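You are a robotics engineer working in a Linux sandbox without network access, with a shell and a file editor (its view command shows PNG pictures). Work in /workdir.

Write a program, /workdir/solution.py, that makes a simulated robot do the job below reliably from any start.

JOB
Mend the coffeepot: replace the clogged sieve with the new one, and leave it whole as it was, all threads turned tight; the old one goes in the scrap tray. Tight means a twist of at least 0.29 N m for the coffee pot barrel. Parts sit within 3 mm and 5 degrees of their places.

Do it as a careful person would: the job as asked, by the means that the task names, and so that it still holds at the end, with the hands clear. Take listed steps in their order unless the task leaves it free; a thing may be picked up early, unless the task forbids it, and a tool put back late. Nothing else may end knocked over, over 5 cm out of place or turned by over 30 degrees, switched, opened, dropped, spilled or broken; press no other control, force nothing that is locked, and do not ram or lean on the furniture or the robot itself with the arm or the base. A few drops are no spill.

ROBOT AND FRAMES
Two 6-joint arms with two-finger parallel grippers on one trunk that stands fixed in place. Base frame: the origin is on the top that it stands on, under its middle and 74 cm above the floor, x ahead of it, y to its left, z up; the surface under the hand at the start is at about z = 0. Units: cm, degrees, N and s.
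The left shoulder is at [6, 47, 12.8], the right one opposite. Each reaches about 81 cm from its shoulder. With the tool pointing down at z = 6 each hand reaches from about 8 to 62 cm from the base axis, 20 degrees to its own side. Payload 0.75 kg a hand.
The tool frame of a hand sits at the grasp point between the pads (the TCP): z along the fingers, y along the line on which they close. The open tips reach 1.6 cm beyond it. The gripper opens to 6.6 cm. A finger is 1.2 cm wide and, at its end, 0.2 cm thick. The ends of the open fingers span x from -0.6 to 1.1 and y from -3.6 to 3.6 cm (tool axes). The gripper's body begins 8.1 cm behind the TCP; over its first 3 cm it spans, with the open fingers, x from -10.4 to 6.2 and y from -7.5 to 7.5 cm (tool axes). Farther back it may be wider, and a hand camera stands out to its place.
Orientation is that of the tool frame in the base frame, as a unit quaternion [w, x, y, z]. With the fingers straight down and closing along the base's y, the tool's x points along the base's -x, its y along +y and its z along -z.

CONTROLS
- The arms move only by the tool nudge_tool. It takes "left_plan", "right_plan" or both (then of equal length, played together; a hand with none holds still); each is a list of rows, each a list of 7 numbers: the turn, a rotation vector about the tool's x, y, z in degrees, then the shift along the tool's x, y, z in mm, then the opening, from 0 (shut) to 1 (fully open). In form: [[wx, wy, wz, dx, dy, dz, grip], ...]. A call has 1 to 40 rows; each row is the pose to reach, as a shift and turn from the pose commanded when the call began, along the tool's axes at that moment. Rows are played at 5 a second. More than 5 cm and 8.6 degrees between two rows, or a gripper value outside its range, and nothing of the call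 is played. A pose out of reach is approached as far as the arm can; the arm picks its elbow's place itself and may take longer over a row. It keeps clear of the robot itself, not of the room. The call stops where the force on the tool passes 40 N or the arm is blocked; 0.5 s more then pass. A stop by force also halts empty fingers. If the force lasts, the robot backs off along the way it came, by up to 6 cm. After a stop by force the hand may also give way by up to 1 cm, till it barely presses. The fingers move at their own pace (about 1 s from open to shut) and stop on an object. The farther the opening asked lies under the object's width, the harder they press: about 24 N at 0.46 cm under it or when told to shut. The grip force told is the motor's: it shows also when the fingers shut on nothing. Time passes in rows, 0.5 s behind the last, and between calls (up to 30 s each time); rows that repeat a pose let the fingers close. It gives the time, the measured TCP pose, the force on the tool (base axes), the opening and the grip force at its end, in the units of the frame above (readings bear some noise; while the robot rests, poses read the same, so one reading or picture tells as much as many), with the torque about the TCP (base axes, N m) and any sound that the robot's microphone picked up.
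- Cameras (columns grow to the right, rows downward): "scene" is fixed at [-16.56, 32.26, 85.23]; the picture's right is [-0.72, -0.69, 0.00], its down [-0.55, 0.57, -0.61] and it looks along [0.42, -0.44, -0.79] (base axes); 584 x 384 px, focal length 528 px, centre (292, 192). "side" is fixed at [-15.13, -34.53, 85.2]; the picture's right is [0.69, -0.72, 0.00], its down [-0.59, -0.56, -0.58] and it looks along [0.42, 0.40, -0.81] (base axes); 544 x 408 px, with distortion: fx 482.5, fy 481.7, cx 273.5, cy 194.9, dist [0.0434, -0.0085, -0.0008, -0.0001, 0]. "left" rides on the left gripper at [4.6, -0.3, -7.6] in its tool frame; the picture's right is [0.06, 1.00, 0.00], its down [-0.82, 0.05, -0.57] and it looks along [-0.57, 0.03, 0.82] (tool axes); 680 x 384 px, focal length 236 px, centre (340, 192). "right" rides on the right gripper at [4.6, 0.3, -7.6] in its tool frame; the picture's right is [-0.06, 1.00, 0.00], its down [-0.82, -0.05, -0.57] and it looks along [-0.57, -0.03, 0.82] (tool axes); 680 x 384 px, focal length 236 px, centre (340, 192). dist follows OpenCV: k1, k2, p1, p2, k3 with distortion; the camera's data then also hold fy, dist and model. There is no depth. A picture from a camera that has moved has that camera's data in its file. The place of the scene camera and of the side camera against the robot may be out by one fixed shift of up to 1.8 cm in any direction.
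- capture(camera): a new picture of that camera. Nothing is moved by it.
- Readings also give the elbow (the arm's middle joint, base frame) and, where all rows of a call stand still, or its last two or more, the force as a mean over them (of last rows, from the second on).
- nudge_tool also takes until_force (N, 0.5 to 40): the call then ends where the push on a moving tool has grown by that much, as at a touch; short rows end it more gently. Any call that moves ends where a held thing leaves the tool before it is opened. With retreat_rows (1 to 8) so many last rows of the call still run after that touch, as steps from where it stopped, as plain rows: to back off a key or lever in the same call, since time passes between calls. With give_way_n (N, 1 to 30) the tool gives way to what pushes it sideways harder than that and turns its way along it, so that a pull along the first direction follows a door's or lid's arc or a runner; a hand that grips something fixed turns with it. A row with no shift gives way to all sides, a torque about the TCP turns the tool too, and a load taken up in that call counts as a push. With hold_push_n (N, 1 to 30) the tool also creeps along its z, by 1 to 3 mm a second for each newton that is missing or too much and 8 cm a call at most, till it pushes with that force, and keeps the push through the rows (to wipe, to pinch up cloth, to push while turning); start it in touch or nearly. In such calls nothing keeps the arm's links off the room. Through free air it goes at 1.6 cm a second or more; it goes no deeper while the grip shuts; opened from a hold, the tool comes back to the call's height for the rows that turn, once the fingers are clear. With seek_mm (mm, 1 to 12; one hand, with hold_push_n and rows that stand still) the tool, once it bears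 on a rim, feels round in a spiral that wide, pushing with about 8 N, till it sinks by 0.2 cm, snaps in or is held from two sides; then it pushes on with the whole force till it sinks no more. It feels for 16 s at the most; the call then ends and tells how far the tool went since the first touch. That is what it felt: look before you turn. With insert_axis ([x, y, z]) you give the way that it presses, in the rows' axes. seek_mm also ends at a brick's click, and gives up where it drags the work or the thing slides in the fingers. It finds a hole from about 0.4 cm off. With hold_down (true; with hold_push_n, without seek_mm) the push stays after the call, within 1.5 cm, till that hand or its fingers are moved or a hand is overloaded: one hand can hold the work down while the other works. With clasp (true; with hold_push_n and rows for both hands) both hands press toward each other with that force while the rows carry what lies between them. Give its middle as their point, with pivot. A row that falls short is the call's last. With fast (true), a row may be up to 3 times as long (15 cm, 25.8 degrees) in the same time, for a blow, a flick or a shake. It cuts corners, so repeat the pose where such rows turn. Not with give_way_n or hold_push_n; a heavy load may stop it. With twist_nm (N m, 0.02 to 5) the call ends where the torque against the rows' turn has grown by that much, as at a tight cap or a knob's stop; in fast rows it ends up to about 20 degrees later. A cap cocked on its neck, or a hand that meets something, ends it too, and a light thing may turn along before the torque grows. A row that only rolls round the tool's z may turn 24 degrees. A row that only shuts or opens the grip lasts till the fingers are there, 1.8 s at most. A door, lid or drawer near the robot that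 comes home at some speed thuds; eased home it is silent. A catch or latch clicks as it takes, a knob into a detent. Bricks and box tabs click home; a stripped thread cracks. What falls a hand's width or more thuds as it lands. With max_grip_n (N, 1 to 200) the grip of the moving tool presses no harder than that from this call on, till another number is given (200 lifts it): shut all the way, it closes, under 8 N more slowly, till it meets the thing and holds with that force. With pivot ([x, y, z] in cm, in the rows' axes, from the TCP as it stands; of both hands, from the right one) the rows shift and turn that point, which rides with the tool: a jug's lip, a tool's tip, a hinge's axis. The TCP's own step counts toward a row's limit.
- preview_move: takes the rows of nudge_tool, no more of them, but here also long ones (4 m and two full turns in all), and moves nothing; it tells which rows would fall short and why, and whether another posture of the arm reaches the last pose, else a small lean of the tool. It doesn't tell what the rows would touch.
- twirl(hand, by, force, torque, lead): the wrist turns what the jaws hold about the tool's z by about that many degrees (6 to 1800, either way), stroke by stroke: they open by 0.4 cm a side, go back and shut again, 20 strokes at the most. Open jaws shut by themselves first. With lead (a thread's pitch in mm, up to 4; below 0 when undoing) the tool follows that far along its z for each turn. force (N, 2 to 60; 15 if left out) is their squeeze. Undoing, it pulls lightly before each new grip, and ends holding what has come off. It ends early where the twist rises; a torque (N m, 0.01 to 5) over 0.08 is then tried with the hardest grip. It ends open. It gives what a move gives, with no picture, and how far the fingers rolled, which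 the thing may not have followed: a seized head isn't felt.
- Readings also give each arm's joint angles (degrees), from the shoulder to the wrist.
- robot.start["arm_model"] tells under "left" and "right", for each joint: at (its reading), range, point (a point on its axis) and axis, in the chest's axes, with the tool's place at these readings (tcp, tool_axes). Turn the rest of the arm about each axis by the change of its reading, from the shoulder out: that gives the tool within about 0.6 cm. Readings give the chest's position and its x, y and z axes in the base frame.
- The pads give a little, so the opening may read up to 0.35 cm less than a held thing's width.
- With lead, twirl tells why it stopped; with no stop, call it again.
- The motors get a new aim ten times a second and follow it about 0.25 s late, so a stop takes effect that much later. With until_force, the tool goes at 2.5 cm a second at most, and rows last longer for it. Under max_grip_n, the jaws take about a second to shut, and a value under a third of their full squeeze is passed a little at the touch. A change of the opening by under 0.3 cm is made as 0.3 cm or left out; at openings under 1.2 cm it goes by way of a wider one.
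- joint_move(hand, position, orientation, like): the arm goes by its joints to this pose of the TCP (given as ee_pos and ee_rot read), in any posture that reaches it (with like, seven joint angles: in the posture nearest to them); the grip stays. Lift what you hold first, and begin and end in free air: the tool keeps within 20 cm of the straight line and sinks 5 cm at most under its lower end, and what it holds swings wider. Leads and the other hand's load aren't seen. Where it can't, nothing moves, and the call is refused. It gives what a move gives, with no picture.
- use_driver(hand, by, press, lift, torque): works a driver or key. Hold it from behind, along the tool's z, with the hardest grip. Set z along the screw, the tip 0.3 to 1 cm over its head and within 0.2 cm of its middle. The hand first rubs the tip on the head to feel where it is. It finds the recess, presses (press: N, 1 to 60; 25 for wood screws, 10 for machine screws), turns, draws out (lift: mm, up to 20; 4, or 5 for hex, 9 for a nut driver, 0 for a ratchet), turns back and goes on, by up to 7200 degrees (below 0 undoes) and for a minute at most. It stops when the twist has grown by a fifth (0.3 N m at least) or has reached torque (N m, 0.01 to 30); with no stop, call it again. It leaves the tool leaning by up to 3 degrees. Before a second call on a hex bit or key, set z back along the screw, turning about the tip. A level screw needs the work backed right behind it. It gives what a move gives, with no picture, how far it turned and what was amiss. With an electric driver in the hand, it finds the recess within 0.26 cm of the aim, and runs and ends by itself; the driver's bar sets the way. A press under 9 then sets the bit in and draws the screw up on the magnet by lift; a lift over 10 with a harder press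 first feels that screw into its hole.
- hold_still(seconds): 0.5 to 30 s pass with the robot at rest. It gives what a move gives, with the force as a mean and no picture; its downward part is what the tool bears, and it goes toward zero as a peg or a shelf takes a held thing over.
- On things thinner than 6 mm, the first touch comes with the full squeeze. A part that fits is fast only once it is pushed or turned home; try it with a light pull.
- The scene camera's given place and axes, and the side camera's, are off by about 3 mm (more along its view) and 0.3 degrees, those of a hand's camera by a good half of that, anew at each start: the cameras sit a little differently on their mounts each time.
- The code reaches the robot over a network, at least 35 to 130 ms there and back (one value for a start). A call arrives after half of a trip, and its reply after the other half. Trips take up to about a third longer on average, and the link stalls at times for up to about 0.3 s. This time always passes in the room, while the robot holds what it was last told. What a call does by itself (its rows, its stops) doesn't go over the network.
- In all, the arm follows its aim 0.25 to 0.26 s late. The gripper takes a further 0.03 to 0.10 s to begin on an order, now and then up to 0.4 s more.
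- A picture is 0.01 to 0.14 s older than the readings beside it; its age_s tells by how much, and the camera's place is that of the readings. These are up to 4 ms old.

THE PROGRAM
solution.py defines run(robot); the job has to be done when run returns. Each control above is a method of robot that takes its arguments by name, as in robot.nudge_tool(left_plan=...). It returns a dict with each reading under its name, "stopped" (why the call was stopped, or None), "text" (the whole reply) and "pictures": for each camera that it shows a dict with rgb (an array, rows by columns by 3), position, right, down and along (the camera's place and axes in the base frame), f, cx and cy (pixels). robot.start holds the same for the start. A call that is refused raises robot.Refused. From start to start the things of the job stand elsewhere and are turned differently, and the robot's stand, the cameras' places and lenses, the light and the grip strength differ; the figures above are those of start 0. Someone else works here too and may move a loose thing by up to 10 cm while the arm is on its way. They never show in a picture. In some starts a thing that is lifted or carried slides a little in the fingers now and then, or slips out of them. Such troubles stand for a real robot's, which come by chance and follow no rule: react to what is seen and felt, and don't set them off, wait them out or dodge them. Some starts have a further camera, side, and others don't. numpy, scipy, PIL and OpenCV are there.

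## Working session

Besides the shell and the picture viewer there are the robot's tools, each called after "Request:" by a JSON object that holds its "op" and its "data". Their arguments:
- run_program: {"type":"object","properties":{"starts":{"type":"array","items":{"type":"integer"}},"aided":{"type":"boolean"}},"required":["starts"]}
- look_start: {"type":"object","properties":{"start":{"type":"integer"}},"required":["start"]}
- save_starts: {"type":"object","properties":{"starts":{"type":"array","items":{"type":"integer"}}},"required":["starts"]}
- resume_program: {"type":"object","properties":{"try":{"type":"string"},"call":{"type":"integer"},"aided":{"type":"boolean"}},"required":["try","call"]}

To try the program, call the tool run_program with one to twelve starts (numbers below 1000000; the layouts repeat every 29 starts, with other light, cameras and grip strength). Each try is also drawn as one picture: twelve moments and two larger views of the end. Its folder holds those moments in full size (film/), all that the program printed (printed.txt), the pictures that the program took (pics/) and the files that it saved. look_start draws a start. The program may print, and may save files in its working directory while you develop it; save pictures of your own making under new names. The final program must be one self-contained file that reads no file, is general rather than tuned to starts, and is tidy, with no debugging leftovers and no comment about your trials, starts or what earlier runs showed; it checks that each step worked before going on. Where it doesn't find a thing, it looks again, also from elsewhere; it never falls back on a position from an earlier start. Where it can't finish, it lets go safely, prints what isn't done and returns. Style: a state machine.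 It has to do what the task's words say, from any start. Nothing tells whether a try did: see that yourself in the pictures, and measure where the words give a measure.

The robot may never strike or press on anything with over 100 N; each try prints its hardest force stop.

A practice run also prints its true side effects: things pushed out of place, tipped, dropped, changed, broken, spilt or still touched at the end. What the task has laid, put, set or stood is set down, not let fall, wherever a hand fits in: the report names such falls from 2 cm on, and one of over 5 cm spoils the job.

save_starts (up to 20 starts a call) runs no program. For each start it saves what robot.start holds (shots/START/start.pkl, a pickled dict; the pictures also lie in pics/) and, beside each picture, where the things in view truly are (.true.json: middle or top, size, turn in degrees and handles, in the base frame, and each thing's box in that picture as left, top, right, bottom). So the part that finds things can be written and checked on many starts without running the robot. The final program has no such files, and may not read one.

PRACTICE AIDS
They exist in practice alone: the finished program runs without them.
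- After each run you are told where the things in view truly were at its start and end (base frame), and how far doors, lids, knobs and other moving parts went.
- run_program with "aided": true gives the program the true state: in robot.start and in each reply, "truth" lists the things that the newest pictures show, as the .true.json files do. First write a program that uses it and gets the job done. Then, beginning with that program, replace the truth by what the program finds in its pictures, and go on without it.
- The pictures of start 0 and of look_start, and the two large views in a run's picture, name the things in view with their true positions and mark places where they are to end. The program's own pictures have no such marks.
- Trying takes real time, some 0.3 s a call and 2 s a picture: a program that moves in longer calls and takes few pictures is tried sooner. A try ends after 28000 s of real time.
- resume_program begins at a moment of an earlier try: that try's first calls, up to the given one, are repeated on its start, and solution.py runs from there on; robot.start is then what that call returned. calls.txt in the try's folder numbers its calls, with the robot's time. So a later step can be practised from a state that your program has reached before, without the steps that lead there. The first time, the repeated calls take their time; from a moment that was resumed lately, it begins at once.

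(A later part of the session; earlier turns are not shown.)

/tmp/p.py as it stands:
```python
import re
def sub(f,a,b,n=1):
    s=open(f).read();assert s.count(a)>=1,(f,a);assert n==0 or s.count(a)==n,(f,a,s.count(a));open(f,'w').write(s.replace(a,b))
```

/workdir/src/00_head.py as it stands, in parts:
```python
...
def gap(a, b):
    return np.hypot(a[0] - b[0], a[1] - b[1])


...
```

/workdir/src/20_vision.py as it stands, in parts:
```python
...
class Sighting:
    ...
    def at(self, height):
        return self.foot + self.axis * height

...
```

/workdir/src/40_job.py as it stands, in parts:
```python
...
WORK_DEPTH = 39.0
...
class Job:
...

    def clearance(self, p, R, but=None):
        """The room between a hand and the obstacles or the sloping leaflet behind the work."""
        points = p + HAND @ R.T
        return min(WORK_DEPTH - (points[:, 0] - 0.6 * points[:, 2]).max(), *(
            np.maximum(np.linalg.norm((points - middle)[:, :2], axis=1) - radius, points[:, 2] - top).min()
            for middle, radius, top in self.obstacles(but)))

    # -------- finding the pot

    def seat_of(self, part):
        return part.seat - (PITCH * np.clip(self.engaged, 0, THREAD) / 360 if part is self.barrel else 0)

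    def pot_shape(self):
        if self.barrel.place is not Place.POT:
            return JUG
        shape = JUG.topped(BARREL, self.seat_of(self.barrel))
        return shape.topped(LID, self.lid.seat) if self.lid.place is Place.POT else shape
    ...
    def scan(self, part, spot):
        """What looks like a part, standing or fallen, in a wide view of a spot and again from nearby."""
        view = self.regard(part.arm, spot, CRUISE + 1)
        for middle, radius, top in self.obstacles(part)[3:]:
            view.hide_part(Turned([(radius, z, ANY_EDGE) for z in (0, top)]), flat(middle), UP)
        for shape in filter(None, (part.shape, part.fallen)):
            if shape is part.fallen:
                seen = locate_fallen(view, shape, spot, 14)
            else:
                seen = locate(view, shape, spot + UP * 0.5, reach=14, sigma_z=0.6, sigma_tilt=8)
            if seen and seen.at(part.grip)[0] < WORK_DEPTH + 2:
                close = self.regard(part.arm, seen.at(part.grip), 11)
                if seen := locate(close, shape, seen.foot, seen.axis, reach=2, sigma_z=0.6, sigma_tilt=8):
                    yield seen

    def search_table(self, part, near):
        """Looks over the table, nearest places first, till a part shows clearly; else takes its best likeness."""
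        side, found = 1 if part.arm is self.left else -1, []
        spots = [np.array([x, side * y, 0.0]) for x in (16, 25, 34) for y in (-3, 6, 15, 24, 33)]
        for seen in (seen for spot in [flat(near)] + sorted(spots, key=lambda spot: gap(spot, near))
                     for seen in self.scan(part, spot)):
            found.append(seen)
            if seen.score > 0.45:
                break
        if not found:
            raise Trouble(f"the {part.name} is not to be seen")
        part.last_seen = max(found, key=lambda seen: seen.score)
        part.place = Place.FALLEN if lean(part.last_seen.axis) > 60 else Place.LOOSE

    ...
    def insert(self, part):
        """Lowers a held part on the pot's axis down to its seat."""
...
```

```bash
cd /workdir; cat > /tmp/e5.py <<'E'
import sys;sys.path.insert(0,'/tmp')
from p import sub
J='/workdir/src/40_job.py'
sub(J,'''            if seen and seen.at(part.grip)[0] < WORK_DEPTH + 2:''','''            if seen and self.is_workable(part.arm, seen.at(part.grip)):''')
sub(J,'''    # -------- finding the pot
''','''    def is_workable(self, arm, point):
        return point[0] < WORK_DEPTH + 2 and gap(point, (0, 0)) > 11 and 16 < gap(point, arm.chain.shoulder) < 62

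    # -------- finding the pot
''')
sub(J,'if seen.score > 0.45:\n                break','if seen.score > 0.38:\n                break')
E
python3 /tmp/e5.py; rm -rf src_v4; cp -r src src_v4; ./mk log main
```

```text
(no output)
```

Request:
{"op": "run_program", "data": {"starts": [27,35,36,37,38,39,40,41,42,43,44,45], "aided": true}}

```text
start 27: the program ran to its end; ended at 698 s after 525 calls; force stops 0; side effects: none; picture: runs/048_start27/film.png
truly, at the start (base frame, cm): coffee pot jug middle [20.6, 1.5, 4.8], turned -67.0 degrees; new sieve middle [34.4, 21.4, 2.4], turned -83.0 degrees; coffee pot lid middle [20.5, 1.8, 16.5], turned -67.0 degrees; coffee pot barrel middle [20.5, 1.8, 11.7], turned -67.0 degrees; pasado scrap top [23.9, -24.4, 0.4], turned -102.0 degrees; coffee pot board middle [28.3, 22.0, 0.4], turned -85.0 degrees; scrap tray middle [23.9, -24.4, 0.9], turned -102.0 degrees; coffee pot leaflet middle [55.3, -2.1, 13.3], turned -97.0 degrees; blue school t-shirt middle [50.0, 42.4, 3.2], its own corners (two of the hem, then the upper outer ends) [[42.1, 41.9, 0.1], [49.3, 42.8, 0.1], [54.9, 32.6, 0.1], [44.5, 50.1, 0.1]], the middle of its top edge [58.4, 40.2, 0.5], 20% lying open
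truly, at the end (base frame, cm): coffee pot jug middle [20.5, 1.5, 4.8], turned -70.0 degrees; new sieve middle [20.5, 1.7, 9.8], turned -24.0 degrees; coffee pot lid middle [20.4, 1.7, 16.5], turned -34.0 degrees; coffee pot barrel middle [20.4, 1.8, 11.7], turned -166.0 degrees; clogged sieve middle [24.2, -24.0, 2.0], turned -122.0 degrees; pasado scrap top [23.9, -24.4, 0.4], turned -102.0 degrees; scrap tray middle [23.9, -24.4, 0.9], turned -102.0 degrees; coffee pot board middle [28.3, 22.0, 0.4], turned -85.0 degrees; blue school t-shirt middle [50.0, 42.4, 3.2], its own corners (two of the hem, then the upper outer ends) [[42.1, 41.9, 0.1], [49.3, 42.8, 0.1], [54.9, 32.6, 0.1], [44.5, 50.1, 0.1]], the middle of its top edge [58.4, 40.2, 0.5], 20% lying open; drip liner board middle [26.2, 42.5, -12.4], turned -90.0 degrees

start 35: the program ran to its end; ended at 749 s after 539 calls; force stops 0; side effects: none; picture: runs/048_start35/film.png
truly, at the start (base frame, cm): coffee pot jug middle [30.7, -4.7, 4.8], turned -72.0 degrees; new sieve middle [35.2, 20.0, 2.4], turned -84.0 degrees; coffee pot lid middle [30.6, -4.5, 16.5], turned -72.0 degrees; coffee pot barrel middle [30.6, -4.5, 11.7], turned -72.0 degrees; pasado scrap top [27.1, -23.1, 0.4], turned -86.0 degrees; scrap tray middle [27.1, -23.1, 0.9], turned -86.0 degrees; coffee pot board middle [29.8, 23.5, 0.4], turned -94.0 degrees; coffee pot leaflet middle [55.4, 7.5, 13.3], turned -104.0 degrees
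truly, at the end (base frame, cm): coffee pot jug middle [30.7, -5.3, 4.8], turned -80.0 degrees; new sieve middle [30.6, -5.1, 9.8], turned -41.0 degrees; coffee pot lid middle [30.6, -5.0, 16.5], turned -105.0 degrees; coffee pot barrel middle [30.6, -5.0, 11.7], turned 173.0 degrees; clogged sieve middle [27.8, -22.7, 2.0], turned -119.0 degrees; pasado scrap top [27.3, -22.9, 0.4], turned -86.0 degrees; scrap tray middle [27.3, -22.9, 0.9], turned -86.0 degrees; coffee pot board middle [29.9, 23.5, 0.4], turned -94.0 degrees; blue school t-shirt middle [50.0, 42.4, 3.2], its own corners (two of the hem, then the upper outer ends) [[42.1, 41.9, 0.1], [49.3, 42.8, 0.1], [54.9, 32.6, 0.1], [44.5, 50.1, 0.1]], the middle of its top edge [58.4, 40.2, 0.5], 20% lying open; pan support board middle [26.2, -43.5, -13.2], turned -90.0 degrees; coffee pot leaflet middle [55.4, 7.5, 13.3], turned -104.0 degrees

start 36: the program ran to its end; ended at 714 s after 519 calls; force stops 0; side effects: none; picture: runs/048_start36/film.png
truly, at the start (base frame, cm): coffee pot jug middle [32.0, 1.8, 4.8], turned -124.0 degrees; new sieve middle [20.1, 27.4, 2.4], turned -56.0 degrees; coffee pot lid middle [32.2, 2.0, 16.5], turned -124.0 degrees; coffee pot barrel middle [32.2, 2.0, 11.7], turned -124.0 degrees; pasado scrap top [30.1, -21.9, 0.4], turned -100.0 degrees; coffee pot board middle [25.4, 24.2, 0.4], turned -108.0 degrees; scrap tray middle [30.1, -21.9, 0.9], turned -100.0 degrees; coffee pot leaflet middle [55.1, -1.7, 13.3], turned -97.0 degrees; blue school t-shirt middle [50.0, 42.4, 3.2], its own corners (two of the hem, then the upper outer ends) [[42.1, 41.9, 0.1], [49.3, 42.8, 0.1], [54.9, 32.6, 0.1], [44.5, 50.1, 0.1]], the middle of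 its top edge [58.4, 40.2, 0.5], 20% lying open
truly, at the end (base frame, cm): coffee pot jug middle [32.0, 1.6, 4.8], turned -124.0 degrees; new sieve middle [32.2, 1.7, 9.8], turned -78.0 degrees; coffee pot lid middle [32.2, 1.8, 16.5], turned -122.0 degrees; coffee pot barrel middle [32.2, 1.8, 11.7], turned 111.0 degrees; clogged sieve middle [30.1, -21.7, 2.0], turned -144.0 degrees; pasado scrap top [30.1, -21.9, 0.4], turned -100.0 degrees; coffee pot board middle [25.5, 24.2, 0.4], turned -108.0 degrees; scrap tray middle [30.1, -21.9, 0.9], turned -100.0 degrees; blue school t-shirt middle [50.0, 42.4, 3.2], its own corners (two of the hem, then the upper outer ends) [[42.1, 41.9, 0.1], [49.3, 42.8, 0.1], [54.9, 32.6, 0.1], [44.5, 50.1, 0.1]], the middle of its top edge [58.4, 40.2, 0.5], 20% lying open

start 37: the program ran to its end; ended at 728 s after 544 calls; force stops 0; side effects: none; picture: runs/048_start37/film.png
truly, at the start (base frame, cm): coffee pot jug middle [35.0, -4.8, 4.8], turned -110.0 degrees; new sieve middle [25.5, 20.2, 2.4], turned -113.0 degrees; coffee pot lid middle [35.1, -4.5, 16.5], turned -110.0 degrees; coffee pot barrel middle [35.1, -4.5, 11.7], turned -110.0 degrees; pasado scrap top [22.8, -25.0, 0.4], turned -86.0 degrees; scrap tray middle [22.8, -25.0, 0.9], turned -86.0 degrees; coffee pot leaflet middle [54.3, -2.9, 13.3], turned -89.0 degrees; coffee pot board middle [29.2, 23.2, 0.4], turned -79.0 degrees
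truly, at the end (base frame, cm): coffee pot jug middle [35.2, -5.2, 4.8], turned -114.0 degrees; new sieve middle [35.4, -5.0, 9.8], turned -168.0 degrees; coffee pot lid middle [35.4, -5.0, 16.5], turned -108.0 degrees; coffee pot barrel middle [35.3, -4.9, 11.7], turned -172.0 degrees; clogged sieve middle [22.9, -25.2, 2.0], turned -130.0 degrees; pasado scrap top [22.8, -25.0, 0.4], turned -86.0 degrees; scrap tray middle [22.8, -25.0, 0.9], turned -86.0 degrees; coffee pot board middle [29.3, 23.2, 0.4], turned -79.0 degrees; blue school t-shirt middle [50.0, 42.4, 3.2], its own corners (two of the hem, then the upper outer ends) [[42.1, 41.9, 0.1], [49.3, 42.8, 0.1], [54.9, 32.6, 0.1], [44.5, 50.1, 0.1]], the middle of its top edge [58.4, 40.2, 0.5], 20% lying open
truly, parts that move: dial turns from 0 (shut) to 355 (open) degrees: 0 at the start, 0 to 0 on the way, 0 at the end

start 38: the program ran to its end; ended at 714 s after 543 calls; force stops 0; side effects: none; picture: runs/048_start38/film.png
truly, at the start (base frame, cm): coffee pot jug middle [28.4, 5.1, 4.8], turned -114.0 degrees; new sieve middle [19.4, 27.9, 2.4], turned 39.0 degrees; coffee pot lid middle [28.5, 5.4, 16.5], turned -114.0 degrees; coffee pot barrel middle [28.5, 5.4, 11.7], turned -114.0 degrees; pasado scrap top [19.5, -16.1, 0.4], turned -57.0 degrees; coffee pot leaflet middle [49.2, 11.2, 13.3], turned -85.0 degrees; scrap tray middle [19.5, -16.1, 0.9], turned -57.0 degrees; coffee pot board middle [25.3, 31.3, 0.4], turned -68.0 degrees; blue school t-shirt middle [45.0, 47.4, 3.2], its own corners (two of the hem, then the upper outer ends) [[37.1, 46.9, 0.1], [44.3, 47.8, 0.1], [50.0, 37.6, 0.1], [39.5, 55.1, 0.1]], the middle of its top edge [53.4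, 45.2, 0.5], 20% lying open
truly, at the end (base frame, cm): coffee pot jug middle [28.4, 4.8, 4.8], turned -121.0 degrees; new sieve middle [28.4, 5.0, 9.8], turned 20.0 degrees; coffee pot lid middle [28.5, 5.1, 16.5], turned -177.0 degrees; coffee pot barrel middle [28.5, 5.1, 11.7], turned 152.0 degrees; clogged sieve middle [19.1, -15.9, 2.0], turned -118.0 degrees; pasado scrap top [19.5, -16.1, 0.4], turned -57.0 degrees; coffee pot board middle [25.3, 31.3, 0.4], turned -68.0 degrees; scrap tray middle [19.5, -16.1, 0.9], turned -57.0 degrees; coffee pot leaflet middle [49.2, 11.2, 13.3], turned -85.0 degrees; blue school t-shirt middle [45.0, 47.4, 3.2], its own corners (two of the hem, then the upper outer ends) [[37.1, 46.9, 0.1], [44.3, 47.8, 0.1], [50.0, 37.6, 0.1], [39.5, 55.1, 0.1]], the middle of its top edge [53.4, 45.2, 0.5], 20% lying open

start 39: the program ran to its end; ended at 813 s after 606 calls; force stops 0; side effects: none; picture: runs/048_start39/film.png
truly, at the start (base frame, cm): coffee pot jug middle [32.9, 1.3, 4.8], turned -131.0 degrees; new sieve middle [20.3, 26.7, 2.4], turned -4.0 degrees; coffee pot lid middle [33.1, 1.5, 16.5], turned -131.0 degrees; coffee pot barrel middle [33.1, 1.5, 11.7], turned -131.0 degrees; pasado scrap top [25.1, -22.1, 0.4], turned -116.0 degrees; scrap tray middle [25.1, -22.1, 0.9], turned -116.0 degrees; coffee pot board middle [25.6, 26.4, 0.4], turned -111.0 degrees; coffee pot leaflet middle [55.8, 4.2, 13.3], turned -85.0 degrees
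truly, at the end (base frame, cm): coffee pot jug middle [32.7, 0.7, 4.8], turned -135.0 degrees; new sieve middle [32.9, 0.8, 9.8], turned -41.0 degrees; coffee pot lid middle [33.0, 0.8, 16.5], turned -129.0 degrees; coffee pot barrel middle [32.9, 0.9, 11.7], turned 88.0 degrees; clogged sieve middle [24.0, -22.6, 2.0], turned -137.0 degrees; pasado scrap top [25.2, -22.0, 0.4], turned -116.0 degrees; coffee pot board middle [25.6, 26.4, 0.4], turned -111.0 degrees; scrap tray middle [25.2, -22.0, 0.9], turned -116.0 degrees; blue school t-shirt middle [50.0, 42.4, 3.2], its own corners (two of the hem, then the upper outer ends) [[42.1, 41.9, 0.1], [49.3, 42.8, 0.1], [54.9, 32.6, 0.1], [44.5, 50.1, 0.1]], the middle of its top edge [58.4, 40.2, 0.5], 20% lying open

start 40: the program ran to its end; ended at 749 s after 547 calls; force stops 0; side effects: none; picture: runs/048_start40/film.png
truly, at the start (base frame, cm): coffee pot jug middle [30.7, -0.6, 4.8], turned -118.0 degrees; new sieve middle [27.9, 23.4, 2.4], turned -87.0 degrees; coffee pot lid middle [30.8, -0.3, 16.5], turned -118.0 degrees; coffee pot barrel middle [30.8, -0.3, 11.7], turned -118.0 degrees; pasado scrap top [24.8, -20.9, 0.4], turned -89.0 degrees; scrap tray middle [24.8, -20.9, 0.9], turned -89.0 degrees; coffee pot board middle [26.6, 22.1, 0.4], turned -121.0 degrees; coffee pot leaflet middle [54.4, -3.8, 13.3], turned -98.0 degrees
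truly, at the end (base frame, cm): coffee pot jug middle [30.6, -1.4, 4.8], turned -123.0 degrees; new sieve middle [30.6, -1.3, 9.8], turned -146.0 degrees; coffee pot lid middle [30.6, -1.2, 16.5], turned -56.0 degrees; coffee pot barrel middle [30.7, -1.2, 11.7], turned 58.0 degrees; clogged sieve middle [24.7, -21.3, 2.0], turned -138.0 degrees; pasado scrap top [24.9, -20.8, 0.4], turned -89.0 degrees; coffee pot board middle [26.6, 22.1, 0.4], turned -121.0 degrees; scrap tray middle [24.9, -20.8, 0.9], turned -89.0 degrees; blue school t-shirt middle [50.0, 42.4, 3.2], its own corners (two of the hem, then the upper outer ends) [[42.1, 42.0, 0.1], [49.3, 42.8, 0.1], [54.9, 32.6, 0.1], [44.5, 50.1, 0.1]], the middle of its top edge [58.4, 40.2, 0.5], 20% lying open; coffee pot leaflet middle [54.4, -3.8, 13.3], turned -98.0 degrees

start 41: the program ran to its end; ended at 766 s after 540 calls; force stops 0; side effects: none; picture: runs/048_start41/film.png
truly, at the start (base frame, cm): coffee pot jug middle [18.2, 5.9, 4.8], turned -140.0 degrees; new sieve middle [26.4, 23.6, 2.4], turned -98.0 degrees; coffee pot lid middle [18.4, 6.1, 16.5], turned -140.0 degrees; coffee pot barrel middle [18.4, 6.1, 11.7], turned -140.0 degrees; pasado scrap top [17.2, -19.5, 0.4], turned -62.0 degrees; coffee pot board middle [24.7, 25.7, 0.4], turned -93.0 degrees; coffee pot leaflet middle [47.4, 7.1, 13.3], turned -93.0 degrees; blue school t-shirt middle [45.0, 47.4, 3.2], its own corners (two of the hem, then the upper outer ends) [[37.1, 47.0, 0.1], [44.3, 47.8, 0.1], [49.9, 37.6, 0.1], [39.5, 55.1, 0.1]], the middle of its top edge [53.4, 45.2, 0.5], 20% lying open; scrap tray middle [17.2, -19.5, 0.9], turned -62.0 degrees
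truly, at the end (base frame, cm): coffee pot jug middle [18.7, 5.4, 4.8], turned -145.0 degrees; new sieve middle [18.9, 5.5, 9.8], turned -175.0 degrees; coffee pot lid middle [19.0, 5.6, 16.5], turned -170.0 degrees; coffee pot barrel middle [18.9, 5.6, 11.7], turned 175.0 degrees; clogged sieve middle [17.2, -19.4, 2.0], turned -126.0 degrees; pasado scrap top [17.2, -19.5, 0.4], turned -62.0 degrees; coffee pot board middle [24.7, 25.7, 0.4], turned -93.0 degrees; scrap tray middle [17.2, -19.5, 0.9], turned -62.0 degrees; coffee pot leaflet middle [47.4, 7.1, 13.3], turned -93.0 degrees; blue school t-shirt middle [45.0, 47.4, 3.2], its own corners (two of the hem, then the upper outer ends) [[37.1, 47.0, 0.1], [44.3, 47.8, 0.1], [49.9, 37.6, 0.1], [39.5, 55.1, 0.1]], the middle of its top edge [53.4, 45.2, 0.5], 20% lying open
truly, parts that move: dial turns from 0 (shut) to 355 (open) degrees: 0 at the start, 0 to 0 on the way, 0 at the end

start 42: the program ran to its end; ended at 733 s after 537 calls; force stops 0; side effects: none; picture: runs/048_start42/film.png
truly, at the start (base frame, cm): coffee pot jug middle [35.5, 1.5, 4.8], turned -88.0 degrees; new sieve middle [26.8, 22.7, 2.4], turned -125.0 degrees; coffee pot lid middle [35.5, 1.8, 16.5], turned -88.0 degrees; coffee pot barrel middle [35.5, 1.8, 11.7], turned -88.0 degrees; pasado scrap top [23.6, -22.1, 0.4], turned -104.0 degrees; coffee pot board middle [28.4, 24.9, 0.4], turned -72.0 degrees; scrap tray middle [23.6, -22.1, 0.9], turned -104.0 degrees; coffee pot leaflet middle [54.1, -0.1, 13.3], turned -96.0 degrees
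truly, at the end (base frame, cm): coffee pot jug middle [35.6, 1.4, 4.8], turned -92.0 degrees; new sieve middle [35.6, 1.6, 9.8], turned -141.0 degrees; coffee pot lid middle [35.6, 1.6, 16.5], turned -92.0 degrees; coffee pot barrel middle [35.6, 1.7, 11.7], turned 166.0 degrees; clogged sieve middle [23.8, -22.1, 2.0], turned -115.0 degrees; pasado scrap top [23.7, -22.1, 0.4], turned -104.0 degrees; scrap tray middle [23.7, -22.1, 0.9], turned -104.0 degrees; coffee pot board middle [28.4, 24.9, 0.4], turned -72.0 degrees; blue school t-shirt middle [50.0, 42.4, 3.2], its own corners (two of the hem, then the upper outer ends) [[42.1, 41.9, 0.1], [49.3, 42.8, 0.1], [54.9, 32.6, 0.1], [44.5, 50.1, 0.1]], the middle of its top edge [58.4, 40.2, 0.5], 20% lying open
truly, parts that move: dial turns from 0 (shut) to 355 (open) degrees: 0 at the start, 0 to 0 on the way, 0 at the end

start 43: the program ran to its end; ended at 738 s after 553 calls; force stops 0; side effects: none; picture: runs/048_start43/film.png
truly, at the start (base frame, cm): coffee pot jug middle [22.1, -4.1, 4.8], turned -123.0 degrees; new sieve middle [32.3, 18.9, 2.4], turned 115.0 degrees; coffee pot lid middle [22.2, -3.9, 16.5], turned -123.0 degrees; coffee pot barrel middle [22.2, -3.9, 11.7], turned -123.0 degrees; pasado scrap top [23.4, -23.5, 0.4], turned -86.0 degrees; scrap tray middle [23.4, -23.5, 0.9], turned -86.0 degrees; coffee pot leaflet middle [50.5, -2.9, 13.3], turned -89.0 degrees; coffee pot board middle [27.0, 21.8, 0.4], turned -79.0 degrees
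truly, at the end (base frame, cm): coffee pot jug middle [22.2, -4.9, 4.8], turned -127.0 degrees; new sieve middle [22.3, -4.7, 9.8], turned 53.0 degrees; coffee pot lid middle [22.3, -4.6, 16.5], turned -152.0 degrees; coffee pot barrel middle [22.3, -4.6, 11.7], turned 123.0 degrees; clogged sieve middle [23.6, -23.6, 2.0], turned -138.0 degrees; pasado scrap top [23.4, -23.5, 0.4], turned -86.0 degrees; scrap tray middle [23.4, -23.5, 0.9], turned -86.0 degrees; coffee pot board middle [27.0, 21.7, 0.4], turned -79.0 degrees; blue school t-shirt middle [50.0, 42.4, 3.2], its own corners (two of the hem, then the upper outer ends) [[42.1, 41.9, 0.1], [49.3, 42.8, 0.1], [54.9, 32.6, 0.1], [44.5, 50.1, 0.1]], the middle of its top edge [58.4, 40.2, 0.5], 20% lying open; coffee pot leaflet middle [50.5, -2.9, 13.3], turned -89.0 degrees

start 44: the program ran to its end; ended at 727 s after 553 calls; force stops 0; side effects: none; picture: runs/048_start44/film.png
truly, at the start (base frame, cm): coffee pot jug middle [25.5, -1.7, 4.8], turned -25.0 degrees; new sieve middle [21.2, 15.8, 2.4], turned -111.0 degrees; coffee pot lid middle [25.2, -1.6, 16.5], turned -25.0 degrees; coffee pot barrel middle [25.2, -1.6, 11.7], turned -25.0 degrees; pasado scrap top [22.7, -21.4, 0.4], turned -113.0 degrees; coffee pot leaflet middle [49.3, -9.9, 13.3], turned -93.0 degrees; scrap tray middle [22.7, -21.4, 0.9], turned -113.0 degrees; coffee pot board middle [26.5, 21.5, 0.4], turned -83.0 degrees
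truly, at the end (base frame, cm): coffee pot jug middle [25.6, -2.0, 4.8], turned -26.0 degrees; new sieve middle [25.3, -1.8, 9.8], turned -15.0 degrees; coffee pot lid middle [25.4, -1.9, 16.5], turned -29.0 degrees; coffee pot barrel middle [25.4, -1.9, 11.7], turned -127.0 degrees; clogged sieve middle [23.1, -21.1, 2.0], turned -112.0 degrees; pasado scrap top [22.7, -21.4, 0.4], turned -113.0 degrees; scrap tray middle [22.7, -21.4, 0.9], turned -113.0 degrees; coffee pot board middle [26.5, 21.5, 0.4], turned -83.0 degrees; coffee pot leaflet middle [49.3, -9.9, 13.3], turned -93.0 degrees; blue school t-shirt middle [50.0, 42.4, 3.2], its own corners (two of the hem, then the upper outer ends) [[42.1, 41.9, 0.1], [49.3, 42.8, 0.1], [54.9, 32.6, 0.1], [44.5, 50.1, 0.1]], the middle of its top edge [58.4, 40.2, 0.5], 20% lying open

start 45: the program ran to its end; ended at 738 s after 534 calls; force stops 0; side effects: none; picture: runs/048_start45/film.png
truly, at the start (base frame, cm): coffee pot jug middle [19.4, 3.1, 4.8], turned -67.0 degrees; new sieve middle [22.5, 22.9, 2.4], turned -167.0 degrees; coffee pot lid middle [19.2, 3.3, 16.5], turned -67.0 degrees; coffee pot barrel middle [19.2, 3.3, 11.7], turned -67.0 degrees; pasado scrap top [20.2, -19.9, 0.4], turned -88.0 degrees; coffee pot leaflet middle [49.5, 11.2, 13.3], turned -104.0 degrees; coffee pot board middle [22.5, 31.3, 0.4], turned -85.0 degrees; scrap tray middle [20.2, -19.9, 0.9], turned -88.0 degrees; blue school t-shirt middle [45.0, 47.4, 3.2], its own corners (two of the hem, then the upper outer ends) [[37.1, 47.0, 0.1], [44.3, 47.8, 0.1], [49.9, 37.6, 0.1], [39.5, 55.1, 0.1]], the middle of its top edge [53.4, 45.2, 0.5], 20% lying open
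truly, at the end (base frame, cm): coffee pot jug middle [19.7, 1.8, 4.8], turned -69.0 degrees; new sieve middle [19.5, 2.2, 9.8], turned 179.0 degrees; coffee pot lid middle [19.7, 2.1, 16.5], turned -50.0 degrees; coffee pot barrel middle [19.6, 2.1, 11.7], turned -153.0 degrees; clogged sieve middle [20.3, -20.0, 2.0], turned -107.0 degrees; pasado scrap top [20.2, -19.9, 0.4], turned -88.0 degrees; coffee pot board middle [22.5, 31.3, 0.4], turned -85.0 degrees; scrap tray middle [20.2, -19.9, 0.9], turned -88.0 degrees; coffee pot leaflet middle [49.5, 11.2, 13.3], turned -104.0 degrees; blue school t-shirt middle [45.0, 47.4, 3.2], its own corners (two of the hem, then the upper outer ends) [[37.1, 47.0, 0.1], [44.3, 47.8, 0.1], [49.9, 37.6, 0.1], [39.5, 55.1, 0.1]], the middle of its top edge [53.4, 45.2, 0.5], 20% lying open
truly, parts that move: dial turns from 0 (shut) to 355 (open) degrees: 0 at the start, 0 to 0 on the way, 0 at the end
```

```bash
cd /workdir && ls && ./sm 048 2>&1 | head -60 && wc -l src/*
```

```text
__pycache__
all.txt
dev
ev
mk
o
pics
py
rs
runs
shots
sm
solution.py
src
src_v1
src_v2
src_v3
src_v4
start0
tools
048_start27 last=RETURN_POT  Tz=0.51 grip 22.7  726 []
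048_start35 last=RETURN_POT  Tz=0.59 grip 28.9  735 []
048_start36 last=RETURN_POT  Tz=0.53 grip 32.9  767 []
048_start37 last=RETURN_POT  Tz=0.55 grip 33.0  751 []
048_start38 last=RETURN_POT  Tz=0.52 grip 30.9  727 []
048_start39 last=RETURN_POT  Tz=0.52 grip 26.0  742 ['LID_OFF@101: the fingers did not get the lid', 'SCRAP_SIEVE@294: the right hand does not get to where it should']
048_start40 last=RETURN_POT  Tz=0.56 grip 32.7  727 ['TAMPER_IN@409: the tamper is no longer where it was', 'TAMPER_IN@419: the tamper is no longer where it was']
048_start41 last=RETURN_POT  Tz=0.54 grip 26.0  726 731 []
048_start42 last=RETURN_POT  Tz=0.54 grip 30.7  727 []
048_start43 last=RETURN_POT  Tz=0.58 grip 32.7  727 ['BARREL_ON@315: the barrel is no longer where it was', 'BARREL_ON@325: the barrel is no longer where it was']
048_start44 last=RETURN_POT  Tz=0.55 grip 32.0  725 ['BARREL_ON@311: the barrel is no longer where it was', 'BARREL_ON@321: the barrel is no longer where it was']
048_start45 last=RETURN_POT  Tz=0.55 grip 33.0  726 ['TAMPER_IN@457: the tamper does not sit straight']
   75 src/00_head.py
  161 src/10_shapes.py
  241 src/20_vision.py
  259 src/30_arm.py
  804 src/40_job.py
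 1540 total
```

```bash
cd /workdir && cat src/00_head* src/10_shapes*
```

```text
from enum import Enum, auto

import cv2
import numpy as np
from scipy.optimize import least_squares
from scipy.spatial.transform import Rotation

UP = np.array([0.0, 0.0, 1.0])
DOWN = np.diag([-1.0, 1.0, -1.0])


# ---------------------------------------------------------------- geometry

def unit(v):
    return v / np.linalg.norm(v, axis=-1, keepdims=True)


def turn(rotvec):
    return Rotation.from_rotvec(rotvec, degrees=True).as_matrix()


def rotvec(matrix):
    return Rotation.from_matrix(matrix).as_rotvec(degrees=True)


def from_quat(q):
    return Rotation.from_quat([q[1], q[2], q[3], q[0]]).as_matrix()


def swing(a, b):
    """The smallest rotation that takes direction a to direction b."""
    axis = np.cross(a, b)
    size = np.linalg.norm(axis)
    return turn(axis / max(size, 1e-9) * np.degrees(np.arctan2(size, a @ b)))


def lean(axis):
    return np.degrees(np.arccos(np.clip(axis[2], -1, 1)))


def heading(degrees):
    return np.array([np.cos(np.radians(degrees)), np.sin(np.radians(degrees)), 0.0])


def circle(count):
    angles = np.linspace(0, 2 * np.pi, count, endpoint=False)
    return np.c_[np.cos(angles), np.sin(angles), 0 * angles]


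def bearing(v):
    return np.degrees(np.arctan2(v[1], v[0]))


def wrap(degrees):
    return (degrees + 180) % 360 - 180


def flat(v):
    return np.array([v[0], v[1], 0.0])


def gap(a, b):
    return np.hypot(a[0] - b[0], a[1] - b[1])


def crossing(lines):
    """The point nearest to some lines, each given by two points."""
    across = [np.eye(3) - np.outer(unit(b - a), unit(b - a)) for a, b in lines]
    return np.linalg.solve(sum(across), sum(matrix @ a for matrix, (a, _) in zip(across, lines)))


def tool_axes(yaw, pitch=0.0):
    """Fingers down, camera looking toward `yaw`, fingers raised that way by `pitch`."""
    return turn([0, 0, yaw]) @ turn([0, -pitch, 0]) @ DOWN


# ---------------------------------------------------------------- the parts

# Kinds of edge, going outward: weights on the step in brightness, in greyness and on their sizes.
# Level metal mirrors the grey ceiling, upright metal the wooden table; knobs are black.
GREY_IN = (0, -1, 0.25, 0)
GREY_OUT = (0, 1, 0.25, 0)
DARK_IN = (0.6, 0, 0, 0)
ANY_EDGE = (0, 0, 0.5, 0.5)


class Outline:
    """The edges of a shape that a camera sees, as points about the shape's foot."""

    def __init__(self, points, outward, tangents, kinds):
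        self.points, self.outward, self.tangents = points, outward, tangents
        self.kinds = np.array(kinds, np.float32)

    def normals(self, view, foot):
        pixels = view.project(foot + self.points)
        along = unit(view.project(foot + self.points + 0.01 * self.tangents) - pixels + 1e-9)
        normals = along[:, ::-1] * [1, -1]
        out = view.project(foot + self.points + 0.01 * self.outward) - pixels
        return pixels, normals * np.sign((normals * out).sum(1))[:, None]


class Turned:
    """A round part, heights from its foot: edge rings, upright walls, and what blocks the view."""

    def __init__(self, rings=(), walls=(), solids=(), pivot=0.0):
        self.rings, self.walls, self.solids = list(rings), list(walls), list(solids)
        self.pivot = pivot

    def topped(self, other, z):
        return Turned(self.rings + [(r, h + z, kind) for r, h, kind in other.rings],
                      self.walls + [(r, a + z, b + z, kind) for r, a, b, kind in other.walls],
                      self.solids + [(a, b, h + z) for a, b, h in other.solids], other.pivot + z)

    def within(self, other, z):
        """This shape as it shows when its foot is at height z inside another."""
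        return Turned(self.rings, self.walls, self.solids + [(a, b, h - z) for a, b, h in other.solids], self.pivot)

    def shows(self, points, eye):
        seen = np.ones(len(points), bool)
        radius = np.hypot(points[:, 0], points[:, 1])
        for inner, outer, z in self.solids:
            share = (z - points[:, 2]) / (eye[2] - points[:, 2])
            passing = np.linalg.norm((points + (eye - points) * share[:, None])[:, :2], axis=1)
            clear = np.where(radius < inner + 0.01, passing < inner - 0.05, passing > outer + 0.05)
            seen &= clear | (share < 0.004) | (share > 1)
        return seen

    def rims(self, eye, count):
        for r, z, kind in self.rings:
            if kind is DARK_IN or abs(eye[2] - z) >= 0.45 * np.hypot(*eye[:2]):
                radial = circle(max(8, int(count * min(1, r / 2))))
                yield radial * r + UP * z, radial, np.cross(UP, radial), kind

    def sides(self, eye, count):
        for r, low, high, kind in self.walls:
            spread = np.degrees(np.arccos(min(1, r / max(np.hypot(*eye[:2]), 1e-3))))
            heights = np.linspace(low, high, max(2, int(count * (high - low) / 25)))[:, None]
            for side in (-1, 1) if spread > 10 else ():
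                radial = heading(bearing(eye) + side * spread) + 0 * heights
                yield radial * r + UP * heights, radial, UP + 0 * heights, kind

    def outline(self, foot, axis, eye, count):
        frame = swing(UP, axis)
        eye = (eye - foot) @ frame
        edges = [*self.rims(eye, count), *self.sides(eye, count)]
        points, outward, tangents = (np.vstack([np.empty((0, 3))] + [edge[k] for edge in edges]) for k in range(3))
        kinds = np.reshape([kind for on_edge, _, _, kind in edges for _ in on_edge], (-1, 4))
        seen = self.shows(points, eye)
        return Outline(*(part[seen] @ frame.T for part in (points, outward, tangents)), kinds[seen])


class Fallen(Turned):
    """A part made of cylinders that lies on its side: its axis leans by `tilt`, its pivot is at `level`."""

    def __init__(self, walls, pivot, tilt, level):
        super().__init__(walls=walls, pivot=pivot)
        self.tilt, self.level = tilt, level

    def rims(self, eye, count):
        for r, low, high, kind in self.walls:
            for z, way in ((low, -1), (high, 1)):
                radial = circle(max(8, int(count * r / 4)))
                radial = radial[(radial @ eye > r) != (way * (eye[2] - z) > 0)]
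                yield radial * r + UP * z, radial * r + UP * way * (high - low) / 2, np.cross(UP, radial), kind


def along_path(corners, spacing):
    """Evenly spaced points on a broken line, with its direction at each."""
    points, tangents = [], []
    for a, b in zip(corners, corners[1:]):
        count = max(1, round(np.linalg.norm(b - a) / spacing))
        points.append(a + (b - a) * (np.arange(count)[:, None] + 0.5) / count)
        tangents.append(np.tile(unit(b - a), (count, 1)))
    return np.vstack(points), np.vstack(tangents)


class Fingertips:
    """The dark ends of both fingers in the tool frame."""

    EDGE = np.array([[-0.58, 0.0, -1.1], [-0.12, 0.0, 1.55], [0.87, 0.0, 1.55], [1.37, 1.31, -1.1]])
    pivot = 0.0

    def __init__(self, width):
        self.edges = [(self.EDGE + [0, width / 2, 0]) * [1, side, 1] for side in (-1, 1)]

    def outline(self, foot, axis, eye, count):
        points, tangents, outward = [], [], []
        for edge in self.edges:
            on_edge, directions = along_path(edge, 8 / count)
            across = np.cross(directions, unit(on_edge - eye))
            points.append(on_edge)
            tangents.append(directions)
            outward.append(across * np.sign(((on_edge - edge.mean(0)) * across).sum(1))[:, None])
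        points = np.vstack(points)
        return Outline(points, np.vstack(outward), np.vstack(tangents), [DARK_IN] * len(points))


class Handle:
    """The pot's black handle, a bent tube, when it points toward `yaw`."""

    PATH = np.array([[4.6, 0, 6.1], [6.3, 0, 6.55], [7.2, 0, 6.2], [7.7, 0, 5.3], [7.7, 0, 2.3]])
    RADIUS = 0.62
    BODY = Turned(solids=[(-1, 4.3, z) for z in (2, 4, 6)] + [(-1, 3.3, z) for z in (8, 10, 12, 14)])
    pivot = 0.0

    def __init__(self, yaw):
        self.path = self.PATH @ turn([0, 0, yaw]).T

    def outline(self, foot, axis, eye, count):
        middle, tangents = (np.tile(part, (2, 1)) for part in along_path(self.path, 8 / count))
        outward = unit(np.cross(tangents, foot + middle - eye))
        outward[:len(middle) // 2] *= -1
        points = middle + outward * self.RADIUS
        seen = self.BODY.shows(points, eye - foot)
        return Outline(points, outward, tangents, np.outer(seen, DARK_IN))


LID = Turned(rings=[(3.1, 0.82, GREY_IN), (2.75, 0.99, GREY_OUT), (2.0, 2.78, GREY_IN), (1.0, 4.17, DARK_IN)],
             walls=[(0.97, 2.95, 4.0, DARK_IN)] * 2,
             solids=[(-1, 3.1, 0.82), (-1, 2.4, 1.9), (-1, 2.0, 2.78), (-1, 1.0, 3.5), (-1, 1.0, 4.17)], pivot=2.0)
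BARREL = Turned(rings=[(3.0, 6.2, GREY_IN), (2.75, 6.2, DARK_IN)], walls=[(3.0, 1.5, 5.8, ANY_EDGE)],
                solids=[(2.75, 3.0, z) for z in (2, 4, 6.2)], pivot=6.2)
JUG = Turned(rings=[(3.42, 9.5, GREY_IN), (3.17, 9.5, DARK_IN)], solids=[(3.17, 3.42, 9.5)], pivot=9.5)
TAMPER = Turned(rings=[(2.6, 0.3, GREY_IN), (0.95, 7.75, DARK_IN)],
                solids=[(-1, 0.95, z) for z in (1, 2, 3, 4, 5, 6, 7, 7.75)], pivot=3.0)
SIEVE = Turned(rings=[(2.91, 0.3, GREY_IN), (0.5, 3.1, ANY_EDGE)], walls=[(0.5, 0.6, 2.9, ANY_EDGE)],
               solids=[(-1, 0.5, z) for z in (1, 2, 3.1)], pivot=0.3)
CLOGGED_SIEVE = Turned([(r, z, ANY_EDGE) for r, z, _ in SIEVE.rings], SIEVE.walls, SIEVE.solids, SIEVE.pivot)
LONE_BARREL = Turned(BARREL.rings + [(3.0, 0.0, ANY_EDGE), (2.75, 0.0, ANY_EDGE)], [(3.0, 0.3, 5.5, ANY_EDGE)],
                     [(2.75, 3.0, z) for z in (1, 2, 4, 6.2)], pivot=6.2)
FALLEN_BARREL = Fallen([(3.0, 0.0, 6.2, ANY_EDGE)], pivot=3.1, tilt=90, level=3.0)
FALLEN_TAMPER = Fallen([(2.6, 0.0, 0.3, ANY_EDGE), (0.85, 0.4, 3.2, ANY_EDGE), (0.3, 3.7, 6.1, ANY_EDGE)]
                       + [(0.93, 6.25, 7.75, DARK_IN)] * 2, pivot=4.0, tilt=102, level=1.75)
BOARD_TOP = 0.8
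TRAY_FLOOR = 0.4
```

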